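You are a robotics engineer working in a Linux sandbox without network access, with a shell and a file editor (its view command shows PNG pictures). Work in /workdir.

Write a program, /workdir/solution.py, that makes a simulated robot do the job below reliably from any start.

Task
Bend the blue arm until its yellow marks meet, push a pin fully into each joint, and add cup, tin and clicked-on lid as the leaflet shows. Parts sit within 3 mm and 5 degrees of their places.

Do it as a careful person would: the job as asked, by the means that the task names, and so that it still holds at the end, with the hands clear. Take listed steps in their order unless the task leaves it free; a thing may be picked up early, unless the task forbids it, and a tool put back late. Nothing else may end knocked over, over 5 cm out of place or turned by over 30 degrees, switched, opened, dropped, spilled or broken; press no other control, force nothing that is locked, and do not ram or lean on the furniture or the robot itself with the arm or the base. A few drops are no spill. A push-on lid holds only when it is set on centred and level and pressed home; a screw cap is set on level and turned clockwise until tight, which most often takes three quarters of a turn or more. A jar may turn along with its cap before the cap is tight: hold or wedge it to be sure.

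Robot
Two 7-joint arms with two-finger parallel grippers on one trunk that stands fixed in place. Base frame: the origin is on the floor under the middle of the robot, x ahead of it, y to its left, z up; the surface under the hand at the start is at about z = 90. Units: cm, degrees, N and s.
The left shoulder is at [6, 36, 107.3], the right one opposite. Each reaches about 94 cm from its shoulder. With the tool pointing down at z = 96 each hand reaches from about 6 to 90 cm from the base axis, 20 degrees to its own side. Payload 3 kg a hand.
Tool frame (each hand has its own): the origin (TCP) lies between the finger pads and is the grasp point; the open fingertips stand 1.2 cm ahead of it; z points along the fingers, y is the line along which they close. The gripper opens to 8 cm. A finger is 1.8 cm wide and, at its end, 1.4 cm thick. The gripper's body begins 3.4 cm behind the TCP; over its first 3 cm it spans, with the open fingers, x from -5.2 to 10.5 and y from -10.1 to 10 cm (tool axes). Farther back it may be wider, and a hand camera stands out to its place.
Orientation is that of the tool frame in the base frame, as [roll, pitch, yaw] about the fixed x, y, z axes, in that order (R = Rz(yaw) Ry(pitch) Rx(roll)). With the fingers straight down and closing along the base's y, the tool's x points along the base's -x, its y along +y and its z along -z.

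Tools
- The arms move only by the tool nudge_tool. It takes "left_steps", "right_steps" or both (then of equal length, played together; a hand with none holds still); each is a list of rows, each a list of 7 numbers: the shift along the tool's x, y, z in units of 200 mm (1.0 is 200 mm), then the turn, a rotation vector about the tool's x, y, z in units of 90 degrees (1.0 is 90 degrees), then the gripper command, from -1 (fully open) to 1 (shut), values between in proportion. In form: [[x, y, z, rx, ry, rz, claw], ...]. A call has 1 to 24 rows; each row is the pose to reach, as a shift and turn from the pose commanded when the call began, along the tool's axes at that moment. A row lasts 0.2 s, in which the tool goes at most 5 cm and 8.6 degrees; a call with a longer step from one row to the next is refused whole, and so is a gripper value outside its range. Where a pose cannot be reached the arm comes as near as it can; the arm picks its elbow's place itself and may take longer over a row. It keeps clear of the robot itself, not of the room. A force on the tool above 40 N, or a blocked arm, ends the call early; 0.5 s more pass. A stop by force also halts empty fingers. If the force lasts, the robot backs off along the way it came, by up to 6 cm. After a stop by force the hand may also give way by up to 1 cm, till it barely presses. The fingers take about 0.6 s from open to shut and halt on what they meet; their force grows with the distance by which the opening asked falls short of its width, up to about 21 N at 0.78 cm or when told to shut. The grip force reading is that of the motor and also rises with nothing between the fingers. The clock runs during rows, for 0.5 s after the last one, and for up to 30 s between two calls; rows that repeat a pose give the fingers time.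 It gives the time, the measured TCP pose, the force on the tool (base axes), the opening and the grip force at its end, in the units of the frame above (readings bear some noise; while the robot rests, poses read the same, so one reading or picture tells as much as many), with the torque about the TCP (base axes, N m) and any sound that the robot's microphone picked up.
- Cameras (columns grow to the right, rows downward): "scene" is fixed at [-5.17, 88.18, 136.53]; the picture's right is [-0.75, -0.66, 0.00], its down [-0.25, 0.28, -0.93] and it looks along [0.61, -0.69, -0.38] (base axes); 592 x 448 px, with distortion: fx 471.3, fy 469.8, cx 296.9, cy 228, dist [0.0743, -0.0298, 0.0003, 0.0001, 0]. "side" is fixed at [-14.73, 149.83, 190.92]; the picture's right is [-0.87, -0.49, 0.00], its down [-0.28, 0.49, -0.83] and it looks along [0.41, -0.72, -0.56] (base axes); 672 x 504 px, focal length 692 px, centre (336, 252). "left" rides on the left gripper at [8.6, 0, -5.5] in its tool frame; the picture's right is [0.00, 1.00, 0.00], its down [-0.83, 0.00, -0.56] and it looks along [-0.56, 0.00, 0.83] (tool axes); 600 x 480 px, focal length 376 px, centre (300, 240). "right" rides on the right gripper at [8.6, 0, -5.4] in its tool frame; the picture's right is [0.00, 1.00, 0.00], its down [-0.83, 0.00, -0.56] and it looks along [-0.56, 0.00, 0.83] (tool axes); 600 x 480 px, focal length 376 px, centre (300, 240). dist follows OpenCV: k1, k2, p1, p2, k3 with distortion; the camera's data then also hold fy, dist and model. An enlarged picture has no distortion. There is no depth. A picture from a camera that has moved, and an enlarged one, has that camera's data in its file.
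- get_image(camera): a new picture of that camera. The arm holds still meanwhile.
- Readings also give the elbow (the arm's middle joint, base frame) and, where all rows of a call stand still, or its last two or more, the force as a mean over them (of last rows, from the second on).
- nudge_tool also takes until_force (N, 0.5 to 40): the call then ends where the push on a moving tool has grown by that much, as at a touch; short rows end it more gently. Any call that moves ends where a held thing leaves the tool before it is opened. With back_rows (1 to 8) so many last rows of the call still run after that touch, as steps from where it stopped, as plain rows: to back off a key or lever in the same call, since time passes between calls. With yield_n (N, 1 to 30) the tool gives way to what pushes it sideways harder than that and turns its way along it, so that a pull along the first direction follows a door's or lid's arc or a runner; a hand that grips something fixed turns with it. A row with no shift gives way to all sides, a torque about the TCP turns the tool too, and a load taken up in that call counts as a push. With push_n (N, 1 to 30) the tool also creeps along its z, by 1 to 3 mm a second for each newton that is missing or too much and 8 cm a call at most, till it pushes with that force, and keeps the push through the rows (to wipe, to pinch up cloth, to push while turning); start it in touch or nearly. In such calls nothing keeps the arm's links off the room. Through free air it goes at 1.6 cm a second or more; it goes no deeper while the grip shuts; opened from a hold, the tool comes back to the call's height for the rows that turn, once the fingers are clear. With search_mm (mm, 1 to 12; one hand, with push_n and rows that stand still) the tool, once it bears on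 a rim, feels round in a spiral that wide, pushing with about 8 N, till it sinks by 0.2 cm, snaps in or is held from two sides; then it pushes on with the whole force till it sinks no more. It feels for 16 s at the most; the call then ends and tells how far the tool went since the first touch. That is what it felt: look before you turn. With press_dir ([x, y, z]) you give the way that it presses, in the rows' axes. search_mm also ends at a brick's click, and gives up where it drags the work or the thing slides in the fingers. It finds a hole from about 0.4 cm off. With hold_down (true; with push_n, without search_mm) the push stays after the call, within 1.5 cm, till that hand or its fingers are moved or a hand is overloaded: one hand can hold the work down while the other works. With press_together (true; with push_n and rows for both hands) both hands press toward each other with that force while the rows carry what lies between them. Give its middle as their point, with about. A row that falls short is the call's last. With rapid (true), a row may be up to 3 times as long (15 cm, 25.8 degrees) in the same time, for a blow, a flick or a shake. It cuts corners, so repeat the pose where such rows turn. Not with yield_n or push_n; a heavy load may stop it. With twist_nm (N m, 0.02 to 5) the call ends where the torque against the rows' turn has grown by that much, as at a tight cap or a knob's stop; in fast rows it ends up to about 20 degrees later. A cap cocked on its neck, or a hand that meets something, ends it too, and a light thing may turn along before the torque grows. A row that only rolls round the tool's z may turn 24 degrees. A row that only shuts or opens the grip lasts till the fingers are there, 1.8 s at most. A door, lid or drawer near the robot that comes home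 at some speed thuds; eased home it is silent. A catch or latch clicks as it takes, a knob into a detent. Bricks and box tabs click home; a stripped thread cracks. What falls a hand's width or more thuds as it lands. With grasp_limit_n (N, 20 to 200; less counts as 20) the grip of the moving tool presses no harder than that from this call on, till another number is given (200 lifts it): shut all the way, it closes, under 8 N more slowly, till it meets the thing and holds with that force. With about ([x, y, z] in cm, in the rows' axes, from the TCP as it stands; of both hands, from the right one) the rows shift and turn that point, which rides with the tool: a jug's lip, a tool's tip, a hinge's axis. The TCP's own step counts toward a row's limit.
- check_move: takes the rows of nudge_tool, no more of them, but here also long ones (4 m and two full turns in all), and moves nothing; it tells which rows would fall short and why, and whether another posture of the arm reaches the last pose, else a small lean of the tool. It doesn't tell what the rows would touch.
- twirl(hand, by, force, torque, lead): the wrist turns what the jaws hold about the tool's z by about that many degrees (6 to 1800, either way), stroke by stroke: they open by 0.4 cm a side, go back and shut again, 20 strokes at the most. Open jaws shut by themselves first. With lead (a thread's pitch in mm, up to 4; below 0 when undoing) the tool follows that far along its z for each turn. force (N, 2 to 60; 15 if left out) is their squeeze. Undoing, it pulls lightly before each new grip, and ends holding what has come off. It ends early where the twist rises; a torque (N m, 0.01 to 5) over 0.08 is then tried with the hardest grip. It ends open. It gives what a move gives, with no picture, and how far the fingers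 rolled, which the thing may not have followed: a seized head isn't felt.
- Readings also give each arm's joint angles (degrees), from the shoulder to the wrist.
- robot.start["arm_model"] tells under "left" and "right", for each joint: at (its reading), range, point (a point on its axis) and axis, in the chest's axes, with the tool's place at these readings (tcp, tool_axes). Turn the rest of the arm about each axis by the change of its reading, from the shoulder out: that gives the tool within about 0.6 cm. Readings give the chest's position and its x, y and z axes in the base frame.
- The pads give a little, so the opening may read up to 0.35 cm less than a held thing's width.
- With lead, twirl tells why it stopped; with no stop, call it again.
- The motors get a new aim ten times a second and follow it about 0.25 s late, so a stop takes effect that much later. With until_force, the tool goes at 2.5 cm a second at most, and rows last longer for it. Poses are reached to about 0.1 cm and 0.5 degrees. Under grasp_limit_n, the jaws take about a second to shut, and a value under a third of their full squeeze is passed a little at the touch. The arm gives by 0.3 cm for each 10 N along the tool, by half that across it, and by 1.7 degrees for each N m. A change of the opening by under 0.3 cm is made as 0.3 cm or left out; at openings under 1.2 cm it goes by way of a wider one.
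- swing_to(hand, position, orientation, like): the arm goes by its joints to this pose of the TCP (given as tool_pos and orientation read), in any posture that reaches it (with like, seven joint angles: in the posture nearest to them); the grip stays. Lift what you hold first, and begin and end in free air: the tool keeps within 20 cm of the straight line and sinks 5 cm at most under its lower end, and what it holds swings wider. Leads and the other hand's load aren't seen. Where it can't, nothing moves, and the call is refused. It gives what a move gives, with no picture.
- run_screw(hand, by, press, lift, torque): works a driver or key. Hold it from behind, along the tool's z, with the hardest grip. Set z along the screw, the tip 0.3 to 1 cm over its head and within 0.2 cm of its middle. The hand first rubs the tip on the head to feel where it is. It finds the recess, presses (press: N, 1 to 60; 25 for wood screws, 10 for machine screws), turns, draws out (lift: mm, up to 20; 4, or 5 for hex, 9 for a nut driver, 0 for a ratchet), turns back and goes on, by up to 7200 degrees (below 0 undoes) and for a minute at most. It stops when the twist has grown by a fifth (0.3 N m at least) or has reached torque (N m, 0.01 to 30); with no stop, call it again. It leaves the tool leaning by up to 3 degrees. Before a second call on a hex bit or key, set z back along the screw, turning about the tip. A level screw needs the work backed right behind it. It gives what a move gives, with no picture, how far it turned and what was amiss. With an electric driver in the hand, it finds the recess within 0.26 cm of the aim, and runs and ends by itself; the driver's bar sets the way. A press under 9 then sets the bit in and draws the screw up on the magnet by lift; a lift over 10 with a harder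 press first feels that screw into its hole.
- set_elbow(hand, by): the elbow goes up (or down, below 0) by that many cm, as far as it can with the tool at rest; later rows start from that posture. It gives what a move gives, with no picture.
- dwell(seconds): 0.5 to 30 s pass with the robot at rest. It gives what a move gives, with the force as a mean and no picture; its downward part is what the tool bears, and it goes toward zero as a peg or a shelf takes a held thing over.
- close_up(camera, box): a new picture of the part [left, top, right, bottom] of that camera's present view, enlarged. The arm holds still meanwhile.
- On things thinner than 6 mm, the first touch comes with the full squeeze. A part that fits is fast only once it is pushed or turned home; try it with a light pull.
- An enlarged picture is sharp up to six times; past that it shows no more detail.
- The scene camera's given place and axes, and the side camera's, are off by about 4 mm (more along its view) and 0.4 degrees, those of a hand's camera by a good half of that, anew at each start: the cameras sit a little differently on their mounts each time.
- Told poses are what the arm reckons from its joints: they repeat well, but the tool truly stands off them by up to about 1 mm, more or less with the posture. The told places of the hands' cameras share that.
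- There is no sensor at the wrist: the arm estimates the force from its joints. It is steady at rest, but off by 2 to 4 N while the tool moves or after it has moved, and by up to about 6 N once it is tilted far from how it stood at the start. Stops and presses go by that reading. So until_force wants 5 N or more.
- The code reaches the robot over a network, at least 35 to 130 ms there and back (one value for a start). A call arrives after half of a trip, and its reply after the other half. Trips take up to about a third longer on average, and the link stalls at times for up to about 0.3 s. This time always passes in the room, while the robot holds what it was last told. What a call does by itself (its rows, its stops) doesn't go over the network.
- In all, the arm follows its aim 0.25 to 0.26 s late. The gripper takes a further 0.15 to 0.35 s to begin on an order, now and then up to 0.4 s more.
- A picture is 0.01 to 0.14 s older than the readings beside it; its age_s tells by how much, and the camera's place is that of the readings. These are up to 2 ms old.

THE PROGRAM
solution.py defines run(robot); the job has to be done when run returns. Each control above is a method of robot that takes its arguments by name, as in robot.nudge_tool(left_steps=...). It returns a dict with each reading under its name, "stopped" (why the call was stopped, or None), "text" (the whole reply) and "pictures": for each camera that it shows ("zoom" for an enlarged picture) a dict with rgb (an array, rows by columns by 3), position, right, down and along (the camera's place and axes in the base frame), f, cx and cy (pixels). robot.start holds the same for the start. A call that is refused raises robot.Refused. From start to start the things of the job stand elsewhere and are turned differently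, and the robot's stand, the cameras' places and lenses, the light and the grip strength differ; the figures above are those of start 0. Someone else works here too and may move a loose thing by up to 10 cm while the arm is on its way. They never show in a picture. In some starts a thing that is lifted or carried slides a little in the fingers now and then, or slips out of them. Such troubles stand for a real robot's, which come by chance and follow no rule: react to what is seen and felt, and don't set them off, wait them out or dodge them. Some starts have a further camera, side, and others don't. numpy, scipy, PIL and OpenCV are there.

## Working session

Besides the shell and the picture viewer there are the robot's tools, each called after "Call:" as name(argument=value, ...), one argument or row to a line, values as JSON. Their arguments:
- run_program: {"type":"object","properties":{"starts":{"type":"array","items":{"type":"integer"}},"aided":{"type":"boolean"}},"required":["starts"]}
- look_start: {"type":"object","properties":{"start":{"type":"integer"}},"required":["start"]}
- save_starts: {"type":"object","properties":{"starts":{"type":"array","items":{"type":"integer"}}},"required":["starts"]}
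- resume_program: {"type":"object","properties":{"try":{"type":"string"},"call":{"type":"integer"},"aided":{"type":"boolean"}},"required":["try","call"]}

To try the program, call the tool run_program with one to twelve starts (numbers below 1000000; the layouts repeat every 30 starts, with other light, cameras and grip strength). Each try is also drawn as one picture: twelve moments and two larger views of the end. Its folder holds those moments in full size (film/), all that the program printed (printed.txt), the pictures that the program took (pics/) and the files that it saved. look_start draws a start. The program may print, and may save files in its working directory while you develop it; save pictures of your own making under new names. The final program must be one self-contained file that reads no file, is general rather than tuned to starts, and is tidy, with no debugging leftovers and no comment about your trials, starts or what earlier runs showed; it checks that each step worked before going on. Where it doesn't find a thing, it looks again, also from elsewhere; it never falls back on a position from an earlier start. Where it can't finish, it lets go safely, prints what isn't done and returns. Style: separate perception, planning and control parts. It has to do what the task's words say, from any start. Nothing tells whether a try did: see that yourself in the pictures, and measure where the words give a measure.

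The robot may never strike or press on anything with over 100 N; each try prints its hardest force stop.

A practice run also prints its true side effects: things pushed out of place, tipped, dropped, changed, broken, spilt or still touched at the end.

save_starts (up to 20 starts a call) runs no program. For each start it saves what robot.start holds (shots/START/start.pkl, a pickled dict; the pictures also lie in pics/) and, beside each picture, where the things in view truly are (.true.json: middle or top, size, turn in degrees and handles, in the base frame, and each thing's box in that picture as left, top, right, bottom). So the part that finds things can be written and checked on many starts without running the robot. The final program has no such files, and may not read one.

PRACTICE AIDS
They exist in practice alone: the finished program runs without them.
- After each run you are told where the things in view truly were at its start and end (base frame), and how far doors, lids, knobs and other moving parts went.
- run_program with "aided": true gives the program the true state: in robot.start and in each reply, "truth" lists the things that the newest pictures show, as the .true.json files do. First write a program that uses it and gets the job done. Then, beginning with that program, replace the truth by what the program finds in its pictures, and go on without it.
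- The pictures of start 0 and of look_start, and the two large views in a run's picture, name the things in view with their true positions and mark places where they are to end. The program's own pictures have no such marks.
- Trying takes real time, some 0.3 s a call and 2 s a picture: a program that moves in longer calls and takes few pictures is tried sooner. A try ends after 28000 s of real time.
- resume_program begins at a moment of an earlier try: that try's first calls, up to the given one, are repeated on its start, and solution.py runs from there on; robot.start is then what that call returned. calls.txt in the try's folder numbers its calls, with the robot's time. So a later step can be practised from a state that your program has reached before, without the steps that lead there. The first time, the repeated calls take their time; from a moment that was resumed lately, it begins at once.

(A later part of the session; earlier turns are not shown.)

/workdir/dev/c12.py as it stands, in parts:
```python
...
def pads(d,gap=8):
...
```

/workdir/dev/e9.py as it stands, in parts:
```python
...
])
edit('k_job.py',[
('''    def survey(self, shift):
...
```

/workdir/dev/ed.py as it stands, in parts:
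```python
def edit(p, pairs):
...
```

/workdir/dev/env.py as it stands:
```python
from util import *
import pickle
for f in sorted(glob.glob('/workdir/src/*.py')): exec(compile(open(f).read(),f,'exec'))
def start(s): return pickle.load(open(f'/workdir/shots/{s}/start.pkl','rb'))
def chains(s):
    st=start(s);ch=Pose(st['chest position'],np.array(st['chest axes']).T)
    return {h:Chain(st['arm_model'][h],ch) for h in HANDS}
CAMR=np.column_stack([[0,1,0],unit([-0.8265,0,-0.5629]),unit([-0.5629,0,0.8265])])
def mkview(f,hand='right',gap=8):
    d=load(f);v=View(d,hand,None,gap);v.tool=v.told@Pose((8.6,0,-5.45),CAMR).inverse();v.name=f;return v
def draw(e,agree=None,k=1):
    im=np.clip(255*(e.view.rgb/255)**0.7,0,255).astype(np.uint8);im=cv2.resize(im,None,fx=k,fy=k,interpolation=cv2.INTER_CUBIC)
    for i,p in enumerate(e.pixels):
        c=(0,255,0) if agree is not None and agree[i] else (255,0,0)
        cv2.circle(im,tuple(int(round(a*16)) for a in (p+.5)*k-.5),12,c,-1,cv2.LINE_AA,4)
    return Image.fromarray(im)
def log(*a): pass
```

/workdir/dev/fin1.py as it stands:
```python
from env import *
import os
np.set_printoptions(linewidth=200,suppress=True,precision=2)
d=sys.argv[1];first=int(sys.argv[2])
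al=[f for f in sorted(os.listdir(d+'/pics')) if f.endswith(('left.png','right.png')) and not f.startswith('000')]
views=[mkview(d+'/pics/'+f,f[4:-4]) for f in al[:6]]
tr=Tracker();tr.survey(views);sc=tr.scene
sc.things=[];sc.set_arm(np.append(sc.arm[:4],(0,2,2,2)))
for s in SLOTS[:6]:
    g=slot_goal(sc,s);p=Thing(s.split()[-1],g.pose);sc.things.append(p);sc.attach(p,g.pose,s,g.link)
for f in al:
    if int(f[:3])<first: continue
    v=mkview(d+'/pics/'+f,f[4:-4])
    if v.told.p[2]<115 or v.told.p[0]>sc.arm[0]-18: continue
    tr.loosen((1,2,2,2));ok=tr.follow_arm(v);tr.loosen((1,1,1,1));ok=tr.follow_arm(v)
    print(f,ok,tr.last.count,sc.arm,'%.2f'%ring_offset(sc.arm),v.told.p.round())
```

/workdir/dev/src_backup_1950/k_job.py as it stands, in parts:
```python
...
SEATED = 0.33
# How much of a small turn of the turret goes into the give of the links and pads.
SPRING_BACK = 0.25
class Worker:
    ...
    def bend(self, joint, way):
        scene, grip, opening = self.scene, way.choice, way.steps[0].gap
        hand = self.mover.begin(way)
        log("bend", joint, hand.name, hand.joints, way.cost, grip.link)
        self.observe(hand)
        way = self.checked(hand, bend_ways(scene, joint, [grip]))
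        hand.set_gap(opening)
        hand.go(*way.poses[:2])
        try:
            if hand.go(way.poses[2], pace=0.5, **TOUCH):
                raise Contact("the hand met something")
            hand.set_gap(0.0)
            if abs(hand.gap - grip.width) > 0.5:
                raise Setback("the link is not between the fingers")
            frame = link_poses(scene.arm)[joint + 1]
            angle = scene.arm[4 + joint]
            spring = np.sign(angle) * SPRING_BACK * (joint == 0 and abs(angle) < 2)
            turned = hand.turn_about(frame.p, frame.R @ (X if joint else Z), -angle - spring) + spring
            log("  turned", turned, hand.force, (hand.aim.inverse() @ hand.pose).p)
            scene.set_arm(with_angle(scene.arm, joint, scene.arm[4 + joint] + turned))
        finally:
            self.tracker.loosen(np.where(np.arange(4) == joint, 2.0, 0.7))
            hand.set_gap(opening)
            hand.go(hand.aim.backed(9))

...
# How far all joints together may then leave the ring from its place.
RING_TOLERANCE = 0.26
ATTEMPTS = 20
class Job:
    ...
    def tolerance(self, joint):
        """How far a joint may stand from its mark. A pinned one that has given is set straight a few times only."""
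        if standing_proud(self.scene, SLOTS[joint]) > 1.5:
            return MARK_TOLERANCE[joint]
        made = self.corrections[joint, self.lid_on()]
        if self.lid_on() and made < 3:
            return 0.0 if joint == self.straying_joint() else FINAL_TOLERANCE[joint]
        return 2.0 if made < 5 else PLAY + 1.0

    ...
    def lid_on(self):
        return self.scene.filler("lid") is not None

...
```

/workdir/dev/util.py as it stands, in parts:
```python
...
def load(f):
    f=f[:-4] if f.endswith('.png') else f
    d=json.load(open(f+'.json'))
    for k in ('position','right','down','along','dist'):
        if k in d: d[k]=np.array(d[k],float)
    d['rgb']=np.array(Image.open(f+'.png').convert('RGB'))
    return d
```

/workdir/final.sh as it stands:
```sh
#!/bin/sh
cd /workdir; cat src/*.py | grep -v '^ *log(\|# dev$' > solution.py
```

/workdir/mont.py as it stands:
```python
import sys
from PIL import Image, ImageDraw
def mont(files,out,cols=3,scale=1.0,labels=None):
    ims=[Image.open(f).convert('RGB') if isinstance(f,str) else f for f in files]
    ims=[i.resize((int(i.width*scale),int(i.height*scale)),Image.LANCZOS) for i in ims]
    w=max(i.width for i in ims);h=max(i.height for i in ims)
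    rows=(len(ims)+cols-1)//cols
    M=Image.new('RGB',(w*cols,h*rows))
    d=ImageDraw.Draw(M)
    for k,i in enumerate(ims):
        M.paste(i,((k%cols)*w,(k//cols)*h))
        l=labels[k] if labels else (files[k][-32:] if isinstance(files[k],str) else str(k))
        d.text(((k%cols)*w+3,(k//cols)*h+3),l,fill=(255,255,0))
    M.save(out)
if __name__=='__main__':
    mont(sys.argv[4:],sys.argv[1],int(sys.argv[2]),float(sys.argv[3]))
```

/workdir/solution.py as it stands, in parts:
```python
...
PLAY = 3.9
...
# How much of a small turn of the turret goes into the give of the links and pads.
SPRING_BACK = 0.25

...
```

```bash
cd /workdir/dev; sed -i 's/    tr.loosen((1,2,2,2));ok/    sc.set_arm(np.append(sc.arm[:4],np.zeros(4)));tr.loosen((1,1,1,1));ok/' fin1.py; python3 fin1.py /workdir/runs/062_start314 430; python3 fin1.py /workdir/runs/062_start306 440;python3 fin1.py /workdir/runs/060_start24 560
```

```text
439_right.png True 699 [58.62  3.41 90.07 -0.1   0.86  0.    0.22  3.12] 0.53 [ 34. -16. 121.]
454_right.png True 693 [58.62  3.39 90.08 -0.1   0.47  0.05  0.21 -0.33] 0.17 [ 34. -16. 121.]
473_right.png True 694 [58.62  3.4  90.08 -0.1  -0.77  0.12  0.27 -0.17] 0.30 [ 34. -16. 121.]
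491_right.png True 693 [58.62  3.4  90.08 -0.1   0.17  0.17  0.31 -0.11] 0.15 [ 33. -16. 121.]
526_right.png True 697 [58.63  3.42 90.07 -0.1   0.15  0.14  0.31  0.  ] 0.15 [ 34. -16. 121.]
548_right.png True 690 [58.66  3.43 90.11 -0.1   0.3   0.05  0.4   0.16] 0.19 [ 34. -16. 121.]
570_right.png True 688 [58.64  3.41 90.1  -0.1   0.27  0.13  0.43  0.32] 0.23 [ 34. -16. 121.]
446_right.png True 723 [63.59 -1.65 90.   -0.06  0.12  0.06  0.01  2.6 ] 0.33 [ 39. -21. 121.]
463_right.png True 723 [63.59 -1.65 89.99 -0.06 -0.04  0.09  0.06 -0.42] 0.02 [ 39. -21. 121.]
496_right.png True 721 [63.59 -1.67 89.99 -0.06 -0.08  0.11  0.05 -0.4 ] 0.03 [ 39. -21. 121.]
568_right.png True 732 [58.7  13.42 89.98 -0.08  0.61 -0.02  0.06  3.05] 0.43 [ 34.  -6. 121.]
584_right.png True 738 [58.71 13.42 89.98 -0.08  0.51  0.02  0.1  -0.11] 0.18 [ 34.  -6. 121.]
604_right.png True 731 [58.71 13.42 89.97 -0.08 -0.67  0.15  0.25  0.22] 0.28 [ 33.  -5. 121.]
623_right.png True 740 [58.74 13.44 89.95 -0.08 -0.58  0.15  0.39  0.48] 0.30 [ 33.  -5. 121.]
643_right.png True 732 [58.71 13.43 89.98 -0.08 -0.56  0.04  0.45  0.8 ] 0.31 [ 33.  -5. 121.]
659_right.png True 732 [58.71 13.43 89.98 -0.08 -0.5   0.01  0.06  0.82] 0.22 [ 34.  -5. 121.]
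703_left.png True 678 [58.72 13.47 89.97 -0.06 -0.46  0.1   0.12  0.89] 0.24 [ 33.  -5. 121.]
```

```bash
cd /workdir; cat runs/062_start317/printed.txt; grep -n -i "stop\|force" runs/062_start317/calls.txt | head; head -5 runs/062_start317/calls.txt; ls runs/062_start317; sed -n 195,300p runs/062_start317/calls.txt | awk '{printf "%s %s %s | ", $1,$2,substr($4,1,5)}'; ls runs/062_start317/pics/*.png | awk -F/ '{print $NF}' | tr '\n' ' '
```

```text
Wrist pin: the hand met something at the pin.
Done.
1 1.5 s nudge_tool
2 2.7 s nudge_tool
3 5.6 s swing_to
4 7.5 s swing_to
5 8.8 s swing_to
calls.txt
film
film.png
pics
printed.txt
solution.py
195 416.6 nudge | 196 418.2 nudge | 197 420.2 nudge | 198 422.0 nudge | 199 426.2 nudge | 200 427.4 nudge | 201 429.6 nudge | 202 431.6 swing | 203 433.0 swing | 204 434.9 swing | 205 435.0 get_i | 206 442.2 swing | 207 443.9 swing | 208 445.5 swing | 209 447.3 nudge | 210 447.4 get_i | 211 454.4 swing | 212 455.8 swing | 213 455.8 get_i | 214 461.9 nudge | 215 463.3 nudge | 216 467.9 nudge | 217 471.9 nudge | 218 474.2 swing | 219 474.3 get_i | 220 493.7 swing | 221 493.8 get_i | 222 497.1 nudge | 223 501.8 nudge | 224 501.9 get_i | 225 505.5 nudge | 226 507.1 nudge | 227 510.1 nudge | 228 510.2 get_i | 229 510.9 close | 230 517.0 swing | 231 518.4 swing | 232 519.6 swing | 233 519.7 get_i | 234 520.3 close | 235 527.7 nudge | 236 527.8 get_i | 237 529.5 nudge | 238 532.8 nudge | 239 534.4 nudge | 240 537.0 nudge | 241 538.5 nudge | 242 538.6 get_i | 243 543.1 swing | 244 545.6 swing | 245 547.0 swing | 246 548.7 swing | 247 548.8 get_i | 248 552.3 nudge | 249 556.5 nudge | 250 556.6 get_i | 251 559.8 nudge | 252 562.8 nudge | 253 565.0 nudge | 254 565.1 get_i | 255 568.3 swing | 256 568.4 get_i | 257 574.4 swing | 258 574.4 get_i |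 259 576.7 nudge | 260 580.7 nudge | 261 580.8 get_i | 262 584.0 nudge | 263 585.6 nudge | 264 588.6 nudge | 265 588.7 get_i | 266 589.3 close | 267 595.2 swing | 268 595.3 get_i | 269 596.2 close | 270 603.3 nudge | 271 603.4 get_i | 272 605.3 nudge | 273 609.7 nudge | 274 611.3 nudge | 275 613.3 nudge | 276 615.1 nudge | 277 619.0 nudge | 278 620.2 nudge | 279 622.4 nudge | 280 624.2 swing | 281 626.0 nudge | 282 626.1 get_i | 283 632.8 swing | 284 634.3 swing | 285 634.4 get_i | 286 636.4 nudge | 287 640.5 nudge | 288 640.5 get_i | 289 643.6 nudge | 290 645.7 nudge | 291 648.7 nudge | 292 648.8 get_i | 293 649.4 close | 294 656.9 swing | 295 657.0 get_i | 296 657.8 close | 297 667.4 nudge | 298 667.5 get_i | 299 669.4 nudge | 300 674.8 nudge | 000_left.png 000_right.png 000_scene.png 000_side.png 007_right.png 010_right.png 012_right.png 016_left.png 020_left.png 023_left.png 028_right.png 043_right.png 050_left.png 069_right.png 072_right.png 095_left.png 103_right.png 120_right.png 124_right.png 128_right.png 133_right.png 134_zoom.png 144_right.png 145_zoom.png 148_right.png 167_left.png 177_right.png 180_right.png 185_right.png 186_zoom.png 189_right.png 190_zoom.png 193_right.png 207_right.png 213_left.png 216_left.png 220_left.png 221_zoom.png 225_left.png 226_zoom.png 228_left.png 241_right.png 247_left.png 250_left.png 257_left.png 259_left.png 263_left.png 267_left.png 268_zoom.png 272_left.png 273_zoom.png 276_left.png 282_left.png 287_right.png 291_right.png 295_right.png 297_right.png 299_right.png 302_right.png 307_right.png 308_zoom.png 310_right.png 311_zoom.png 313_right.png 325_right.png 328_right.png 331_right.png 335_right.png 336_zoom.png 339_right.png 340_zoom.png 342_right.png 350_right.png 353_right.png 356_right.png 360_right.png 361_zoom.png 364_right.png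 365_zoom.png 367_right.png 384_right.png 391_left.png 407_right.png 410_right.png 423_right.png 428_right.png 440_right.png 444_right.png 447_right.png 451_right.png 452_zoom.png 459_right.png 460_zoom.png 462_right.png 472_right.png 
```

```bash
cd /workdir; d=runs/062_start317/pics; python3 mont.py pics/s317.png 4 0.55 $d/282_left.png $d/287_right.png $d/291_right.png $d/295_right.png $d/297_right.png $d/299_right.png $d/302_right.png $d/307_right.png; sed -n 300,345p runs/062_start317/calls.txt | awk '{printf "%s %s %s | ", $1,$2,substr($4,1,5)}'; for f in 287 291 295 299 302; do python3 -c "
import json;d=json.load(open('$d/${f}_right.json'));print({k:d[k] for k in ('position','along')})"; done
```

```text
300 674.8 nudge | 301 676.2 nudge | 302 677.8 nudge | 303 681.0 nudge | 304 683.3 swing | 305 684.9 nudge | 306 685.1 get_i | 307 691.6 swing | 308 691.7 get_i | 309 694.1 nudge | 310 698.1 nudge | 311 698.2 get_i | 312 701.3 nudge | 313 702.9 nudge | 314 705.9 nudge | 315 706.0 get_i | 316 706.7 close | 317 713.4 swing | 318 715.9 swing | 319 715.9 get_i | 320 716.8 close | 321 724.5 nudge | 322 724.6 get_i | 323 726.5 nudge | 324 729.7 nudge | 325 733.8 nudge | 326 735.0 nudge | 327 736.1 nudge | 328 737.4 nudge | 329 738.5 nudge | 330 739.7 nudge | 331 740.9 nudge | 332 742.3 nudge | 333 743.9 nudge | 334 747.1 nudge | 335 749.2 swing | 336 750.8 swing | 337 752.5 nudge | 338 752.7 get_i | 339 757.8 swing | 340 759.3 swing | 341 761.4 swing | 342 762.7 swing | 343 764.0 swing | 344 766.1 swing | 345 766.2 get_i | {'position': [31.31, 6.27, 104.67], 'along': [0.5064, 0.5628, -0.6533]}
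{'position': [31.09, 6.66, 97.12], 'along': [0.5337, 0.5384, -0.6522]}
{'position': [31.12, 6.72, 104.61], 'along': [0.5341, 0.5376, -0.6525]}
{'position': [31.1, 6.7, 104.6], 'along': [0.5328, 0.5386, -0.6527]}
{'position': [31.04, 6.69, 97.13], 'along': [0.5335, 0.5397, -0.6512]}
```

View /workdir/pics/s317.png

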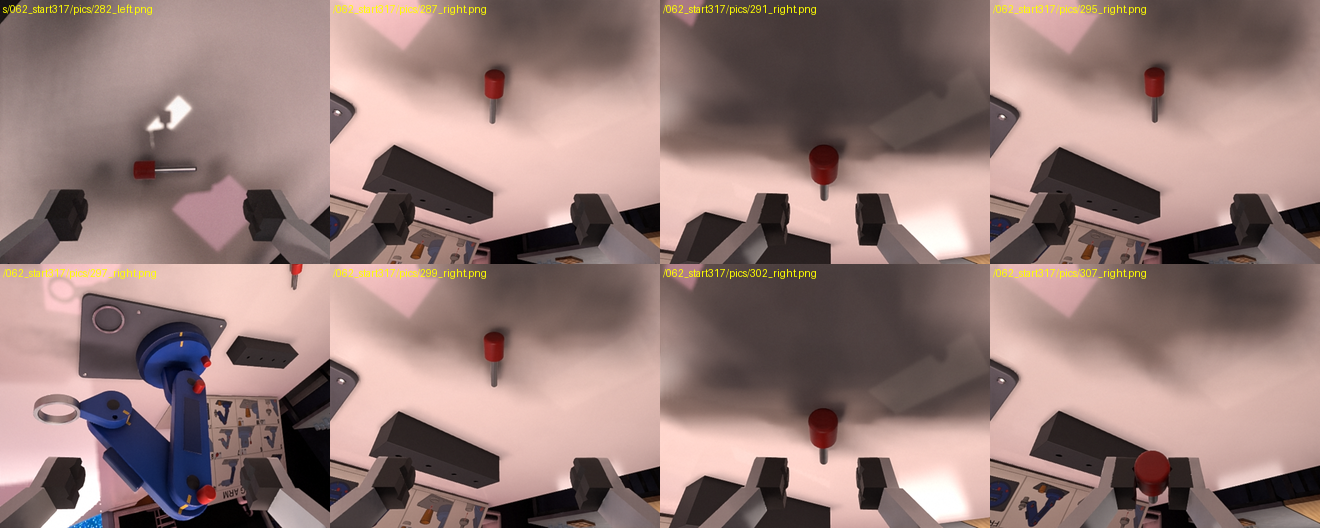

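```bash
cd /workdir; cat > dev/corr1.py <<'E'
import glob,re,numpy as np
np.set_printoptions(precision=2,suppress=True,linewidth=200)
rows={0:[],1:[],2:[],3:[]}
def parse(l):
    m=re.match(r'  look (\w+) \[([^\]]*)\].*\(([-0-9. ]+)\)$',l)
    if not m: return None
    t=[float(x) if x!='-' else np.nan for x in m.group(3).split()]
    if len(t)!=4: return None
    return m.group(1)=='True',np.array(m.group(2).split(),float),np.array(t)
for f in sorted(glob.glob('runs/0[3-5]*/log.txt')):
    spring='SPRING_BACK' in open(f.replace('log.txt','solution.py')).read()
    L=[l.rstrip('\n') for l in open(f) if l.startswith(('bend','  look','  turned','  HEARD'))]
    lid=False
    for i,l in enumerate(L):
        if 'snap' in l: lid=True
        if l.startswith('bend') and lid and i+3<len(L):
            j=int(l.split()[1]);K=[x for x in L[i+1:i+6] if 'HEARD' not in x]
            a,b=parse(K[0]),parse(K[2]) if len(K)>2 else None
            if a and b and K[1].startswith('  turned'):
                rows[j].append((f[5:17],spring,l.split()[2],l.split()[-1],a[0],a[1][4+j],a[2][j],float(K[1].split()[1]),b[1][4+j],b[2][j],b[2]-a[2],b[1][4:]-b[2]))
for r in rows[0]: print(*r[:10],r[10])
for j in (1,2,3):
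    big=[r for r in rows[j] if r[6]>2];small=[r for r in rows[j] if r[6]<=2]
    print(j,len(big),'after: mean %.2f sd %.2f'%(np.nanmean([r[9] for r in big]),np.nanstd([r[9] for r in big])),'others',np.nanmean([r[10] for r in big],0),'est err',np.nanmean([r[11] for r in big],0),np.nanstd([r[11] for r in big],0))
    print('  small',[(r[6],r[9]) for r in small])
E
python3 dev/corr1.py
```

```text
030_start30/ True left 3 False 0.78 0.9 -0.71 -0.12 0.1 [-0.8  0.   0.   1.9]
030_start31/ True right 3 True 0.66 0.6 -0.85 -0.32 -0.1 [-0.7  0.1  0.2  0.6]
030_start36/ True right 3 False 0.63 0.7 -0.47 -0.1 -0.0 [-0.7  0.   0.   0.6]
039_start43/ True right 3 False -0.68 -0.9 0.64 0.94 1.0 [1.9 0.  0.3 0.2]
039_start43/ True right 3 False 0.94 1.0 -0.75 0.11 0.2 [-0.8  0.   0.2  0. ]
039_start44/ True right 3 True 0.53 0.5 -0.47 -0.18 -0.2 [-0.7  0.1  0.1  0.3]
039_start45/ True left 3 True 1.05 1.0 -1.06 -0.13 -0.0 [-1.   0.   0.   0.5]
039_start46/ True right 3 True 0.77 0.8 -0.95 -0.44 -0.2 [-1.   0.1  0.2  0.8]
039_start61/ True right 3 True 0.75 0.7 -0.71 -0.14 -0.1 [-0.8  0.1  0.1  0.4]
048_start14/ True right 3 False 0.55 0.5 -0.69 0.02 -0.0 [-0.5  0.   0.2  0.5]
049_start14/ True right 3 True 0.91 1.0 -0.92 -0.57 -0.6 [-1.6  0.   0.2  1.4]
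053_start73/ True right 3 True 0.65 0.6 -0.82 -0.3 -0.2 [-0.8  0.1  0.1  0.6]
053_start75/ True left 3 True 0.95 1.0 -0.81 -0.02 0.2 [-0.8  0.   0.1  0.4]
053_start75/ True right 3 True 0.77 0.9 -0.62 0.12 0.1 [-0.8  0.   0.2  0. ]
053_start77/ True right 3 False 0.69 0.7 -0.91 -0.56 -0.5 [-1.2  0.1  0.1  0.4]
053_start77/ True right 3 True -0.52 -0.5 0.46 0.16 0.1 [0.6 0.  0.  0.2]
053_start90/ True left 3 False 0.56 0.6 -0.64 0.1 0.0 [-0.6  0.   0.1  0.2]
053_start92/ True right 3 False 0.59 0.8 -0.7 -0.3 -0.1 [-0.9  0.1  0.1  0.3]
053_start93/ True right 3 True 0.5 0.6 -0.38 -0.34 -0.2 [-0.8  0.   0.1  0.7]
053_start97/ True right 3 True 0.65 0.6 -0.6 -0.36 -0.3 [-0.9  0.1  0.1  0.5]
053_start97/ True right 3 True -0.41 -0.3 0.41 0.15 0.2 [0.5 0.  0.1 0.1]
054_start75/ True left 3 True 0.73 0.8 -0.56 -0.05 0.2 [-0.6  0.   0.2  0.1]
054_start75/ True right 3 False 0.42 0.6 -0.35 -0.04 0.1 [-0.5  0.1  0.1  0.1]
054_start77/ True right 3 True 0.56 0.6 -0.38 0.01 0.0 [-0.6  0.   0.   0.2]
055_start75/ True left 3 False 0.81 1.0 -0.77 0.19 0.3 [-0.7  0.   0.1  0.6]
059_start19/ True right 3 False 0.6 0.7 -0.69 -0.62 -0.7 [-1.4 -0.1  0.1  0.7]
059_start19/ True right 3 False -0.62 -0.7 0.71 0.39 0.3 [1.  0.  0.2 0.1]
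1 34 after: mean 0.15 sd 0.14 others [-0.13 -3.93 -0.23 -0.26] est err [ 0.   -0.06  0.02  0.35] [0.09 0.1  0.09 0.42]
  small [(np.float64(0.9), np.float64(0.3)), (np.float64(0.3), np.float64(0.4)), (np.float64(0.4), np.float64(0.2)), (np.float64(0.2), np.float64(0.3)), (np.float64(0.3), np.float64(0.4))]
2 34 after: mean 0.03 sd 0.17 others [ 0.14 -0.03 -3.57 -0.27] est err [-0.07 -0.08 -0.03  0.3 ] [0.1  0.09 0.12 0.38]
  small [(np.float64(0.4), np.float64(-0.1)), (np.float64(0.2), np.float64(0.1))]
3 34 after: mean -0.32 sd 0.40 others [-0.04  0.11 -0.01 -3.43] est err [-0.07 -0.04  0.05 -0.14] [0.1  0.08 0.08 0.26]
  small [(np.float64(1.3), np.float64(0.0)), (np.float64(1.4), np.float64(0.0)), (np.float64(0.6), np.float64(0.1))]
```

```bash
cd /workdir/dev; cat > e10.py <<'E'
from ed import edit
edit('k_job.py',[
("# How much of a small turn of the turret goes into the give of the links and pads.","# How much of a small turn of the turret or shoulder goes into the give of the links and pads."),
("SPRING_BACK * (joint == 0 and abs(angle) < 2)","SPRING_BACK * (joint < 2 and abs(angle) < PLAY + 1.0)"),
("RING_TOLERANCE = 0.26","RING_TOLERANCE = 0.22"),
("if self.lid_on() and made < 3:","if self.lid_on() and made < 4:"),
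("return 2.0 if made < 5 else PLAY + 1.0","return 2.0 if made < 6 else PLAY + 1.0"),
])
E
python3 e10.py; cd ..; sh final.sh; awk 'length>120' solution.py; python3 -c "import solution"; diff dev/solution_062.py solution.py
```

```text
2216c2216
< # How much of a small turn of the turret goes into the give of the links and pads.
---
> # How much of a small turn of the turret or shoulder goes into the give of the links and pads.
2326c2326
<             spring = np.sign(angle) * SPRING_BACK * (joint == 0 and abs(angle) < 2)
---
>             spring = np.sign(angle) * SPRING_BACK * (joint < 2 and abs(angle) < PLAY + 1.0)
2518c2518
< RING_TOLERANCE = 0.26
---
> RING_TOLERANCE = 0.22
2536c2536
<         if self.lid_on() and made < 3:
---
>         if self.lid_on() and made < 4:
2538c2538
<         return 2.0 if made < 5 else PLAY + 1.0
---
>         return 2.0 if made < 6 else PLAY + 1.0
```

Call:
run_program(
  starts=[400,401,402,403,404,405],
)

```text
start 400: the program ran to its end; ended at 812 s after 415 calls; force stops 0; side effects: none; picture: runs/063_start400/film.png
truly, at the start (base frame, cm): red locking pin middle [48.9, 18.9, 90.8], turned 46.0 degrees; red locking pin middle [62.3, 15.9, 90.8], turned 77.0 degrees; red locking pin middle [61.6, 35.8, 90.8], turned 92.0 degrees; red locking pin middle [40.8, 10.1, 90.8], turned -11.0 degrees; small shaker tin middle [63.7, -33.7, 93.5], turned -109.0 degrees; small orange cup middle [55.5, -57.6, 92.6], turned -172.0 degrees; small shaker lid middle [33.7, -34.0, 91.7], turned 23.0 degrees; blue wrist middle [70.9, -25.6, 105.1], turned to 45.0 degrees (shut -45.0, open 75.0); pin holder middle [55.0, 21.0, 92.0], turned -90.0 degrees; blue forearm middle [69.1, -17.6, 108.7], turned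 to -60.0 degrees (shut -90.0, open 15.0); blue turret middle [59.0, -1.2, 96.9], turned to 30.0 degrees (shut -45.0, open 60.0); blue upper arm middle [60.6, -7.6, 105.8], turned to 30.0 degrees (shut -30.0, open 45.0); leaflet middle [84.6, 19.9, 103.3], turned -76.0 degrees
truly, at the end (base frame, cm): red locking pin middle [57.1, -15.3, 106.8], turned -89.0 degrees; red locking pin middle [57.1, -6.7, 118.2], turned -89.0 degrees; red locking pin middle [57.1, -1.2, 102.4], turned -90.0 degrees; red locking pin middle [55.6, 3.2, 94.1], turned 56.0 degrees; small shaker tin middle [57.2, -22.1, 104.9], turned -66.0 degrees; small orange cup middle [52.8, -15.0, 93.4], turned 142.0 degrees; small shaker lid middle [57.2, -22.1, 109.3], turned 68.0 degrees
truly, parts that move: blue wrist turns from -45 (shut) to 75 (open) degrees: 45 at the start, -0.5 to 45 on the way, -0.1 at the end; blue forearm turns from -90 (shut) to 15 (open) degrees: -60 at the start, -60 to 4.5 on the way, 0.2 at the end; blue turret turns from -45 (shut) to 60 (open) degrees: 30 at the start, -0.2 to 30 on the way, 0.1 at the end; blue upper arm turns from -30 (shut) to 45 (open) degrees: 30 at the start, 0 to 30.1 on the way, 0.2 at the end
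Done.

start 401: the program ran to its end; ended at 768 s after 391 calls; force stops 0; side effects: none; picture: runs/063_start401/film.png
truly, at the start (base frame, cm): red locking pin middle [35.2, 19.7, 90.8], turned 131.0 degrees; red locking pin middle [46.2, 26.1, 90.8], turned -39.0 degrees; red locking pin middle [61.2, 33.0, 90.8], turned -153.0 degrees; red locking pin middle [53.7, 40.5, 90.8], turned 44.0 degrees; small shaker tin middle [62.4, -40.0, 93.5], turned -97.0 degrees; small orange cup middle [56.0, -25.0, 92.6], turned -54.0 degrees; small shaker lid middle [38.3, -37.5, 91.7], turned 68.0 degrees; blue upper arm middle [60.6, -2.6, 105.8], turned to 30.0 degrees (shut -30.0, open 45.0); blue forearm middle [69.1, -12.6, 108.7], turned to -60.0 degrees (shut -90.0, open 15.0); blue wrist middle [70.9, -20.6, 105.1], turned to 45.0 degrees (shut -45.0, open 75.0); blue turret middle [59.0, 3.8, 96.9], turned to 30.0 degrees (shut -45.0, open 60.0); pin holder middle [55.0, 26.0, 92.0], turned -90.0 degrees; leaflet middle [87.3, 20.1, 103.3], turned -86.0 degrees
truly, at the end (base frame, cm): red locking pin middle [55.6, 8.2, 94.1], turned 57.0 degrees; red locking pin middle [57.1, 3.8, 102.4], turned -90.0 degrees; red locking pin middle [57.2, -10.4, 106.8], turned -88.0 degrees; red locking pin middle [57.2, -1.7, 118.2], turned -89.0 degrees; small shaker tin middle [57.5, -17.0, 104.9], turned -53.0 degrees; small orange cup middle [52.7, -10.0, 93.4], turned -129.0 degrees; small shaker lid middle [57.5, -17.1, 109.3], turned 95.0 degrees
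truly, parts that move: blue upper arm turns from -30 (shut) to 45 (open) degrees: 30 at the start, 0 to 30 on the way, 0.2 at the end; blue forearm turns from -90 (shut) to 15 (open) degrees: -60 at the start, -60 to 4.5 on the way, 0.2 at the end; blue wrist turns from -45 (shut) to 75 (open) degrees: 45 at the start, 0.1 to 45.1 on the way, 0.2 at the end; blue turret turns from -45 (shut) to 60 (open) degrees: 30 at the start, -0.2 to 30 on the way, 0.3 at the end
Done.

start 402: the program ran to its end; ended at 878 s after 421 calls; force stops 0; side effects: none; picture: runs/063_start402/film.png
truly, at the start (base frame, cm): red locking pin middle [53.2, 43.5, 90.8], turned 158.0 degrees; red locking pin middle [57.6, 35.9, 90.8], turned -58.0 degrees; red locking pin middle [47.0, 9.9, 90.8], turned 170.0 degrees; red locking pin middle [56.3, 30.7, 90.8], turned 14.0 degrees; small shaker tin middle [56.7, -17.1, 93.5], turned 24.0 degrees; small orange cup middle [64.7, -14.7, 92.6], turned 96.0 degrees; small shaker lid middle [43.5, -30.4, 91.7], turned 7.0 degrees; blue upper arm middle [60.6, 7.4, 105.8], turned to 30.0 degrees (shut -30.0, open 45.0); blue turret middle [59.0, 13.8, 96.9], turned to 30.0 degrees (shut -45.0, open 60.0); blue forearm middle [69.1, -2.6, 108.7], turned to -60.0 degrees (shut -90.0, open 15.0); pin holder middle [45.4, 30.6, 92.0], turned -56.0 degrees; blue wrist middle [70.9, -10.6, 105.1], turned to 45.0 degrees (shut -45.0, open 75.0); leaflet middle [87.7, 33.4, 103.3], turned -106.0 degrees
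truly, at the end (base frame, cm): red locking pin middle [55.6, 18.2, 94.1], turned -11.0 degrees; red locking pin middle [57.1, 13.8, 102.4], turned -90.0 degrees; red locking pin middle [57.2, -0.4, 106.9], turned -84.0 degrees; red locking pin middle [57.2, 8.3, 118.2], turned -89.0 degrees; small shaker tin middle [57.4, -7.1, 105.0], turned 51.0 degrees; small orange cup middle [52.8, 0.0, 93.4], turned 5.0 degrees; small shaker lid middle [57.4, -7.1, 109.4], turned 61.0 degrees
truly, parts that move: blue upper arm turns from -30 (shut) to 45 (open) degrees: 30 at the start, -0.1 to 30.2 on the way, 0.2 at the end; blue turret turns from -45 (shut) to 60 (open) degrees: 30 at the start, 0.1 to 30.1 on the way, 0.3 at the end; blue forearm turns from -90 (shut) to 15 (open) degrees: -60 at the start, -60 to 4.6 on the way, -0.1 at the end; blue wrist turns from -45 (shut) to 75 (open) degrees: 45 at the start, -0.7 to 45 on the way, -0.1 at the end
Wrist pin: a swing was stopped: stopped (right hand): the held thing left the tool; the commanded pose is now the measured one.
Check: the pin slipped out of the fingers.
Wrist pin: the pin is not where it was.
Lid: a swing was stopped: stopped (right hand): the held thing left the tool; the commanded pose is now the measured one.
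Check: the lid slipped out of the fingers.
Done.

start 403: the program ran to its end; ended at 773 s after 411 calls; force stops 0; side effects: none; picture: runs/063_start403/film.png
truly, at the start (base frame, cm): red locking pin middle [49.3, 40.3, 90.8], turned 68.0 degrees; red locking pin middle [29.0, 26.1, 90.8], turned 73.0 degrees; red locking pin middle [63.3, 24.1, 90.8], turned -135.0 degrees; red locking pin middle [59.0, 34.8, 90.8], turned -14.0 degrees; small shaker tin middle [51.4, -24.1, 93.5], turned 176.0 degrees; small orange cup middle [55.0, -35.8, 92.6], turned 128.0 degrees; small shaker lid middle [65.8, -22.4, 91.7], turned 55.0 degrees; blue wrist middle [70.9, -15.6, 105.1], turned to 45.0 degrees (shut -45.0, open 75.0); blue forearm middle [69.1, -7.6, 108.7], turned to -60.0 degrees (shut -90.0, open 15.0); blue upper arm middle [60.6, 2.4, 105.8], turned to 30.0 degrees (shut -30.0, open 45.0); pin holder middle [43.2, 25.8, 92.0], turned -113.0 degrees; blue turret middle [59.0, 8.8, 96.9], turned to 30.0 degrees (shut -45.0, open 60.0); leaflet middle [84.2, 26.3, 103.3], turned -73.0 degrees
truly, at the end (base frame, cm): red locking pin middle [57.2, -5.3, 106.9], turned -89.0 degrees; red locking pin middle [57.1, 8.8, 102.3], turned -91.0 degrees; red locking pin middle [55.6, 13.2, 94.1], turned 11.0 degrees; red locking pin middle [57.2, 3.4, 118.2], turned -90.0 degrees; small shaker tin middle [57.3, -12.1, 105.0], turned -170.0 degrees; small orange cup middle [52.8, -4.9, 93.4], turned 68.0 degrees; small shaker lid middle [57.3, -12.1, 109.4], turned 97.0 degrees
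truly, parts that move: blue wrist turns from -45 (shut) to 75 (open) degrees: 45 at the start, -0.7 to 45.1 on the way, -0.2 at the end; blue forearm turns from -90 (shut) to 15 (open) degrees: -60 at the start, -60 to 4.6 on the way, 0.1 at the end; blue upper arm turns from -30 (shut) to 45 (open) degrees: 30 at the start, -0.4 to 30 on the way, -0.1 at the end; blue turret turns from -45 (shut) to 60 (open) degrees: 30 at the start, -0.2 to 30.3 on the way, 0.1 at the end
Done.

start 404: the program ran to its end; ended at 825 s after 410 calls; force stops 0; side effects: none; picture: runs/063_start404/film.png
truly, at the start (base frame, cm): red locking pin middle [41.0, 10.8, 90.8], turned 128.0 degrees; red locking pin middle [41.6, 4.4, 90.8], turned -120.0 degrees; red locking pin middle [48.6, 32.5, 90.8], turned -167.0 degrees; red locking pin middle [71.5, -7.6, 90.8], turned -140.0 degrees; small shaker tin middle [50.3, -47.5, 93.5], turned 75.0 degrees; small orange cup middle [47.6, -30.0, 92.6], turned 158.0 degrees; small shaker lid middle [41.8, -38.3, 91.7], turned -115.0 degrees; blue upper arm middle [60.6, -2.6, 105.8], turned to 30.0 degrees (shut -30.0, open 45.0); blue turret middle [59.0, 3.8, 96.9], turned to 30.0 degrees (shut -45.0, open 60.0); pin holder middle [55.0, 26.0, 92.0], turned -90.0 degrees; blue wrist middle [70.9, -20.6, 105.1], turned to 45.0 degrees (shut -45.0, open 75.0); blue forearm middle [69.1, -12.6, 108.7], turned to -60.0 degrees (shut -90.0, open 15.0); leaflet middle [87.9, 22.4, 103.3], turned -93.0 degrees
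truly, at the end (base frame, cm): red locking pin middle [57.1, -1.7, 118.2], turned -92.0 degrees; red locking pin middle [55.6, 8.2, 94.1], turned 56.0 degrees; red locking pin middle [57.1, 3.8, 102.3], turned -90.0 degrees; red locking pin middle [57.2, -10.3, 106.9], turned -90.0 degrees; small shaker tin middle [57.3, -17.1, 105.0], turned 127.0 degrees; small orange cup middle [52.8, -10.0, 93.4], turned 69.0 degrees; small shaker lid middle [57.3, -17.1, 109.4], turned -20.0 degrees
truly, parts that move: blue upper arm turns from -30 (shut) to 45 (open) degrees: 30 at the start, -0.3 to 30.1 on the way, -0 at the end; blue turret turns from -45 (shut) to 60 (open) degrees: 30 at the start, -0.1 to 30 on the way, 0.1 at the end; blue wrist turns from -45 (shut) to 75 (open) degrees: 45 at the start, -0.7 to 45 on the way, 0.2 at the end; blue forearm turns from -90 (shut) to 15 (open) degrees: -60 at the start, -60 to 4.7 on the way, 0.1 at the end
Done.

start 405: the program ran to its end; ended at 915 s after 459 calls; force stops 0; side effects: none; picture: runs/063_start405/film.png
truly, at the start (base frame, cm): red locking pin middle [71.7, 24.4, 90.8], turned -173.0 degrees; red locking pin middle [40.2, 34.3, 90.8], turned 22.0 degrees; red locking pin middle [47.9, 37.0, 90.8], turned 10.0 degrees; red locking pin middle [39.3, 11.4, 90.8], turned -120.0 degrees; small shaker tin middle [56.8, -15.8, 93.5], turned 58.0 degrees; small orange cup middle [57.3, -24.8, 92.6], turned 54.0 degrees; small shaker lid middle [43.0, -17.4, 91.7], turned 171.0 degrees; blue wrist middle [70.9, -5.6, 105.1], turned to 45.0 degrees (shut -45.0, open 75.0); blue forearm middle [69.1, 2.4, 108.7], turned to -60.0 degrees (shut -90.0, open 15.0); blue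 upper arm middle [60.6, 12.4, 105.8], turned to 30.0 degrees (shut -30.0, open 45.0); blue turret middle [59.0, 18.8, 96.9], turned to 30.0 degrees (shut -45.0, open 60.0); pin holder middle [55.0, 41.0, 92.0], turned -90.0 degrees; leaflet middle [87.0, 38.3, 103.3], turned -87.0 degrees
truly, at the end (base frame, cm): red locking pin middle [57.2, 4.6, 106.9], turned -84.0 degrees; red locking pin middle [57.1, 18.8, 102.4], turned -90.0 degrees; red locking pin middle [57.2, 13.3, 118.2], turned -88.0 degrees; red locking pin middle [55.6, 23.2, 94.1], turned -170.0 degrees; small shaker tin middle [57.4, -2.0, 105.0], turned 73.0 degrees; small orange cup middle [52.8, 5.1, 93.4], turned 38.0 degrees; small shaker lid middle [57.4, -2.0, 109.4], turned -159.0 degrees; pin holder middle [55.0, 41.0, 92.0], turned -90.0 degrees
truly, parts that move: blue wrist turns from -45 (shut) to 75 (open) degrees: 45 at the start, -0.5 to 45.1 on the way, -0.1 at the end; blue forearm turns from -90 (shut) to 15 (open) degrees: -60 at the start, -60 to 4.5 on the way, 0.1 at the end; blue upper arm turns from -30 (shut) to 45 (open) degrees: 30 at the start, -0.1 to 30.2 on the way, 0.1 at the end; blue turret turns from -45 (shut) to 60 (open) degrees: 30 at the start, -0.1 to 30.4 on the way, 0.4 at the end
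Turret pin: the pin is not where it was.
Done.
```

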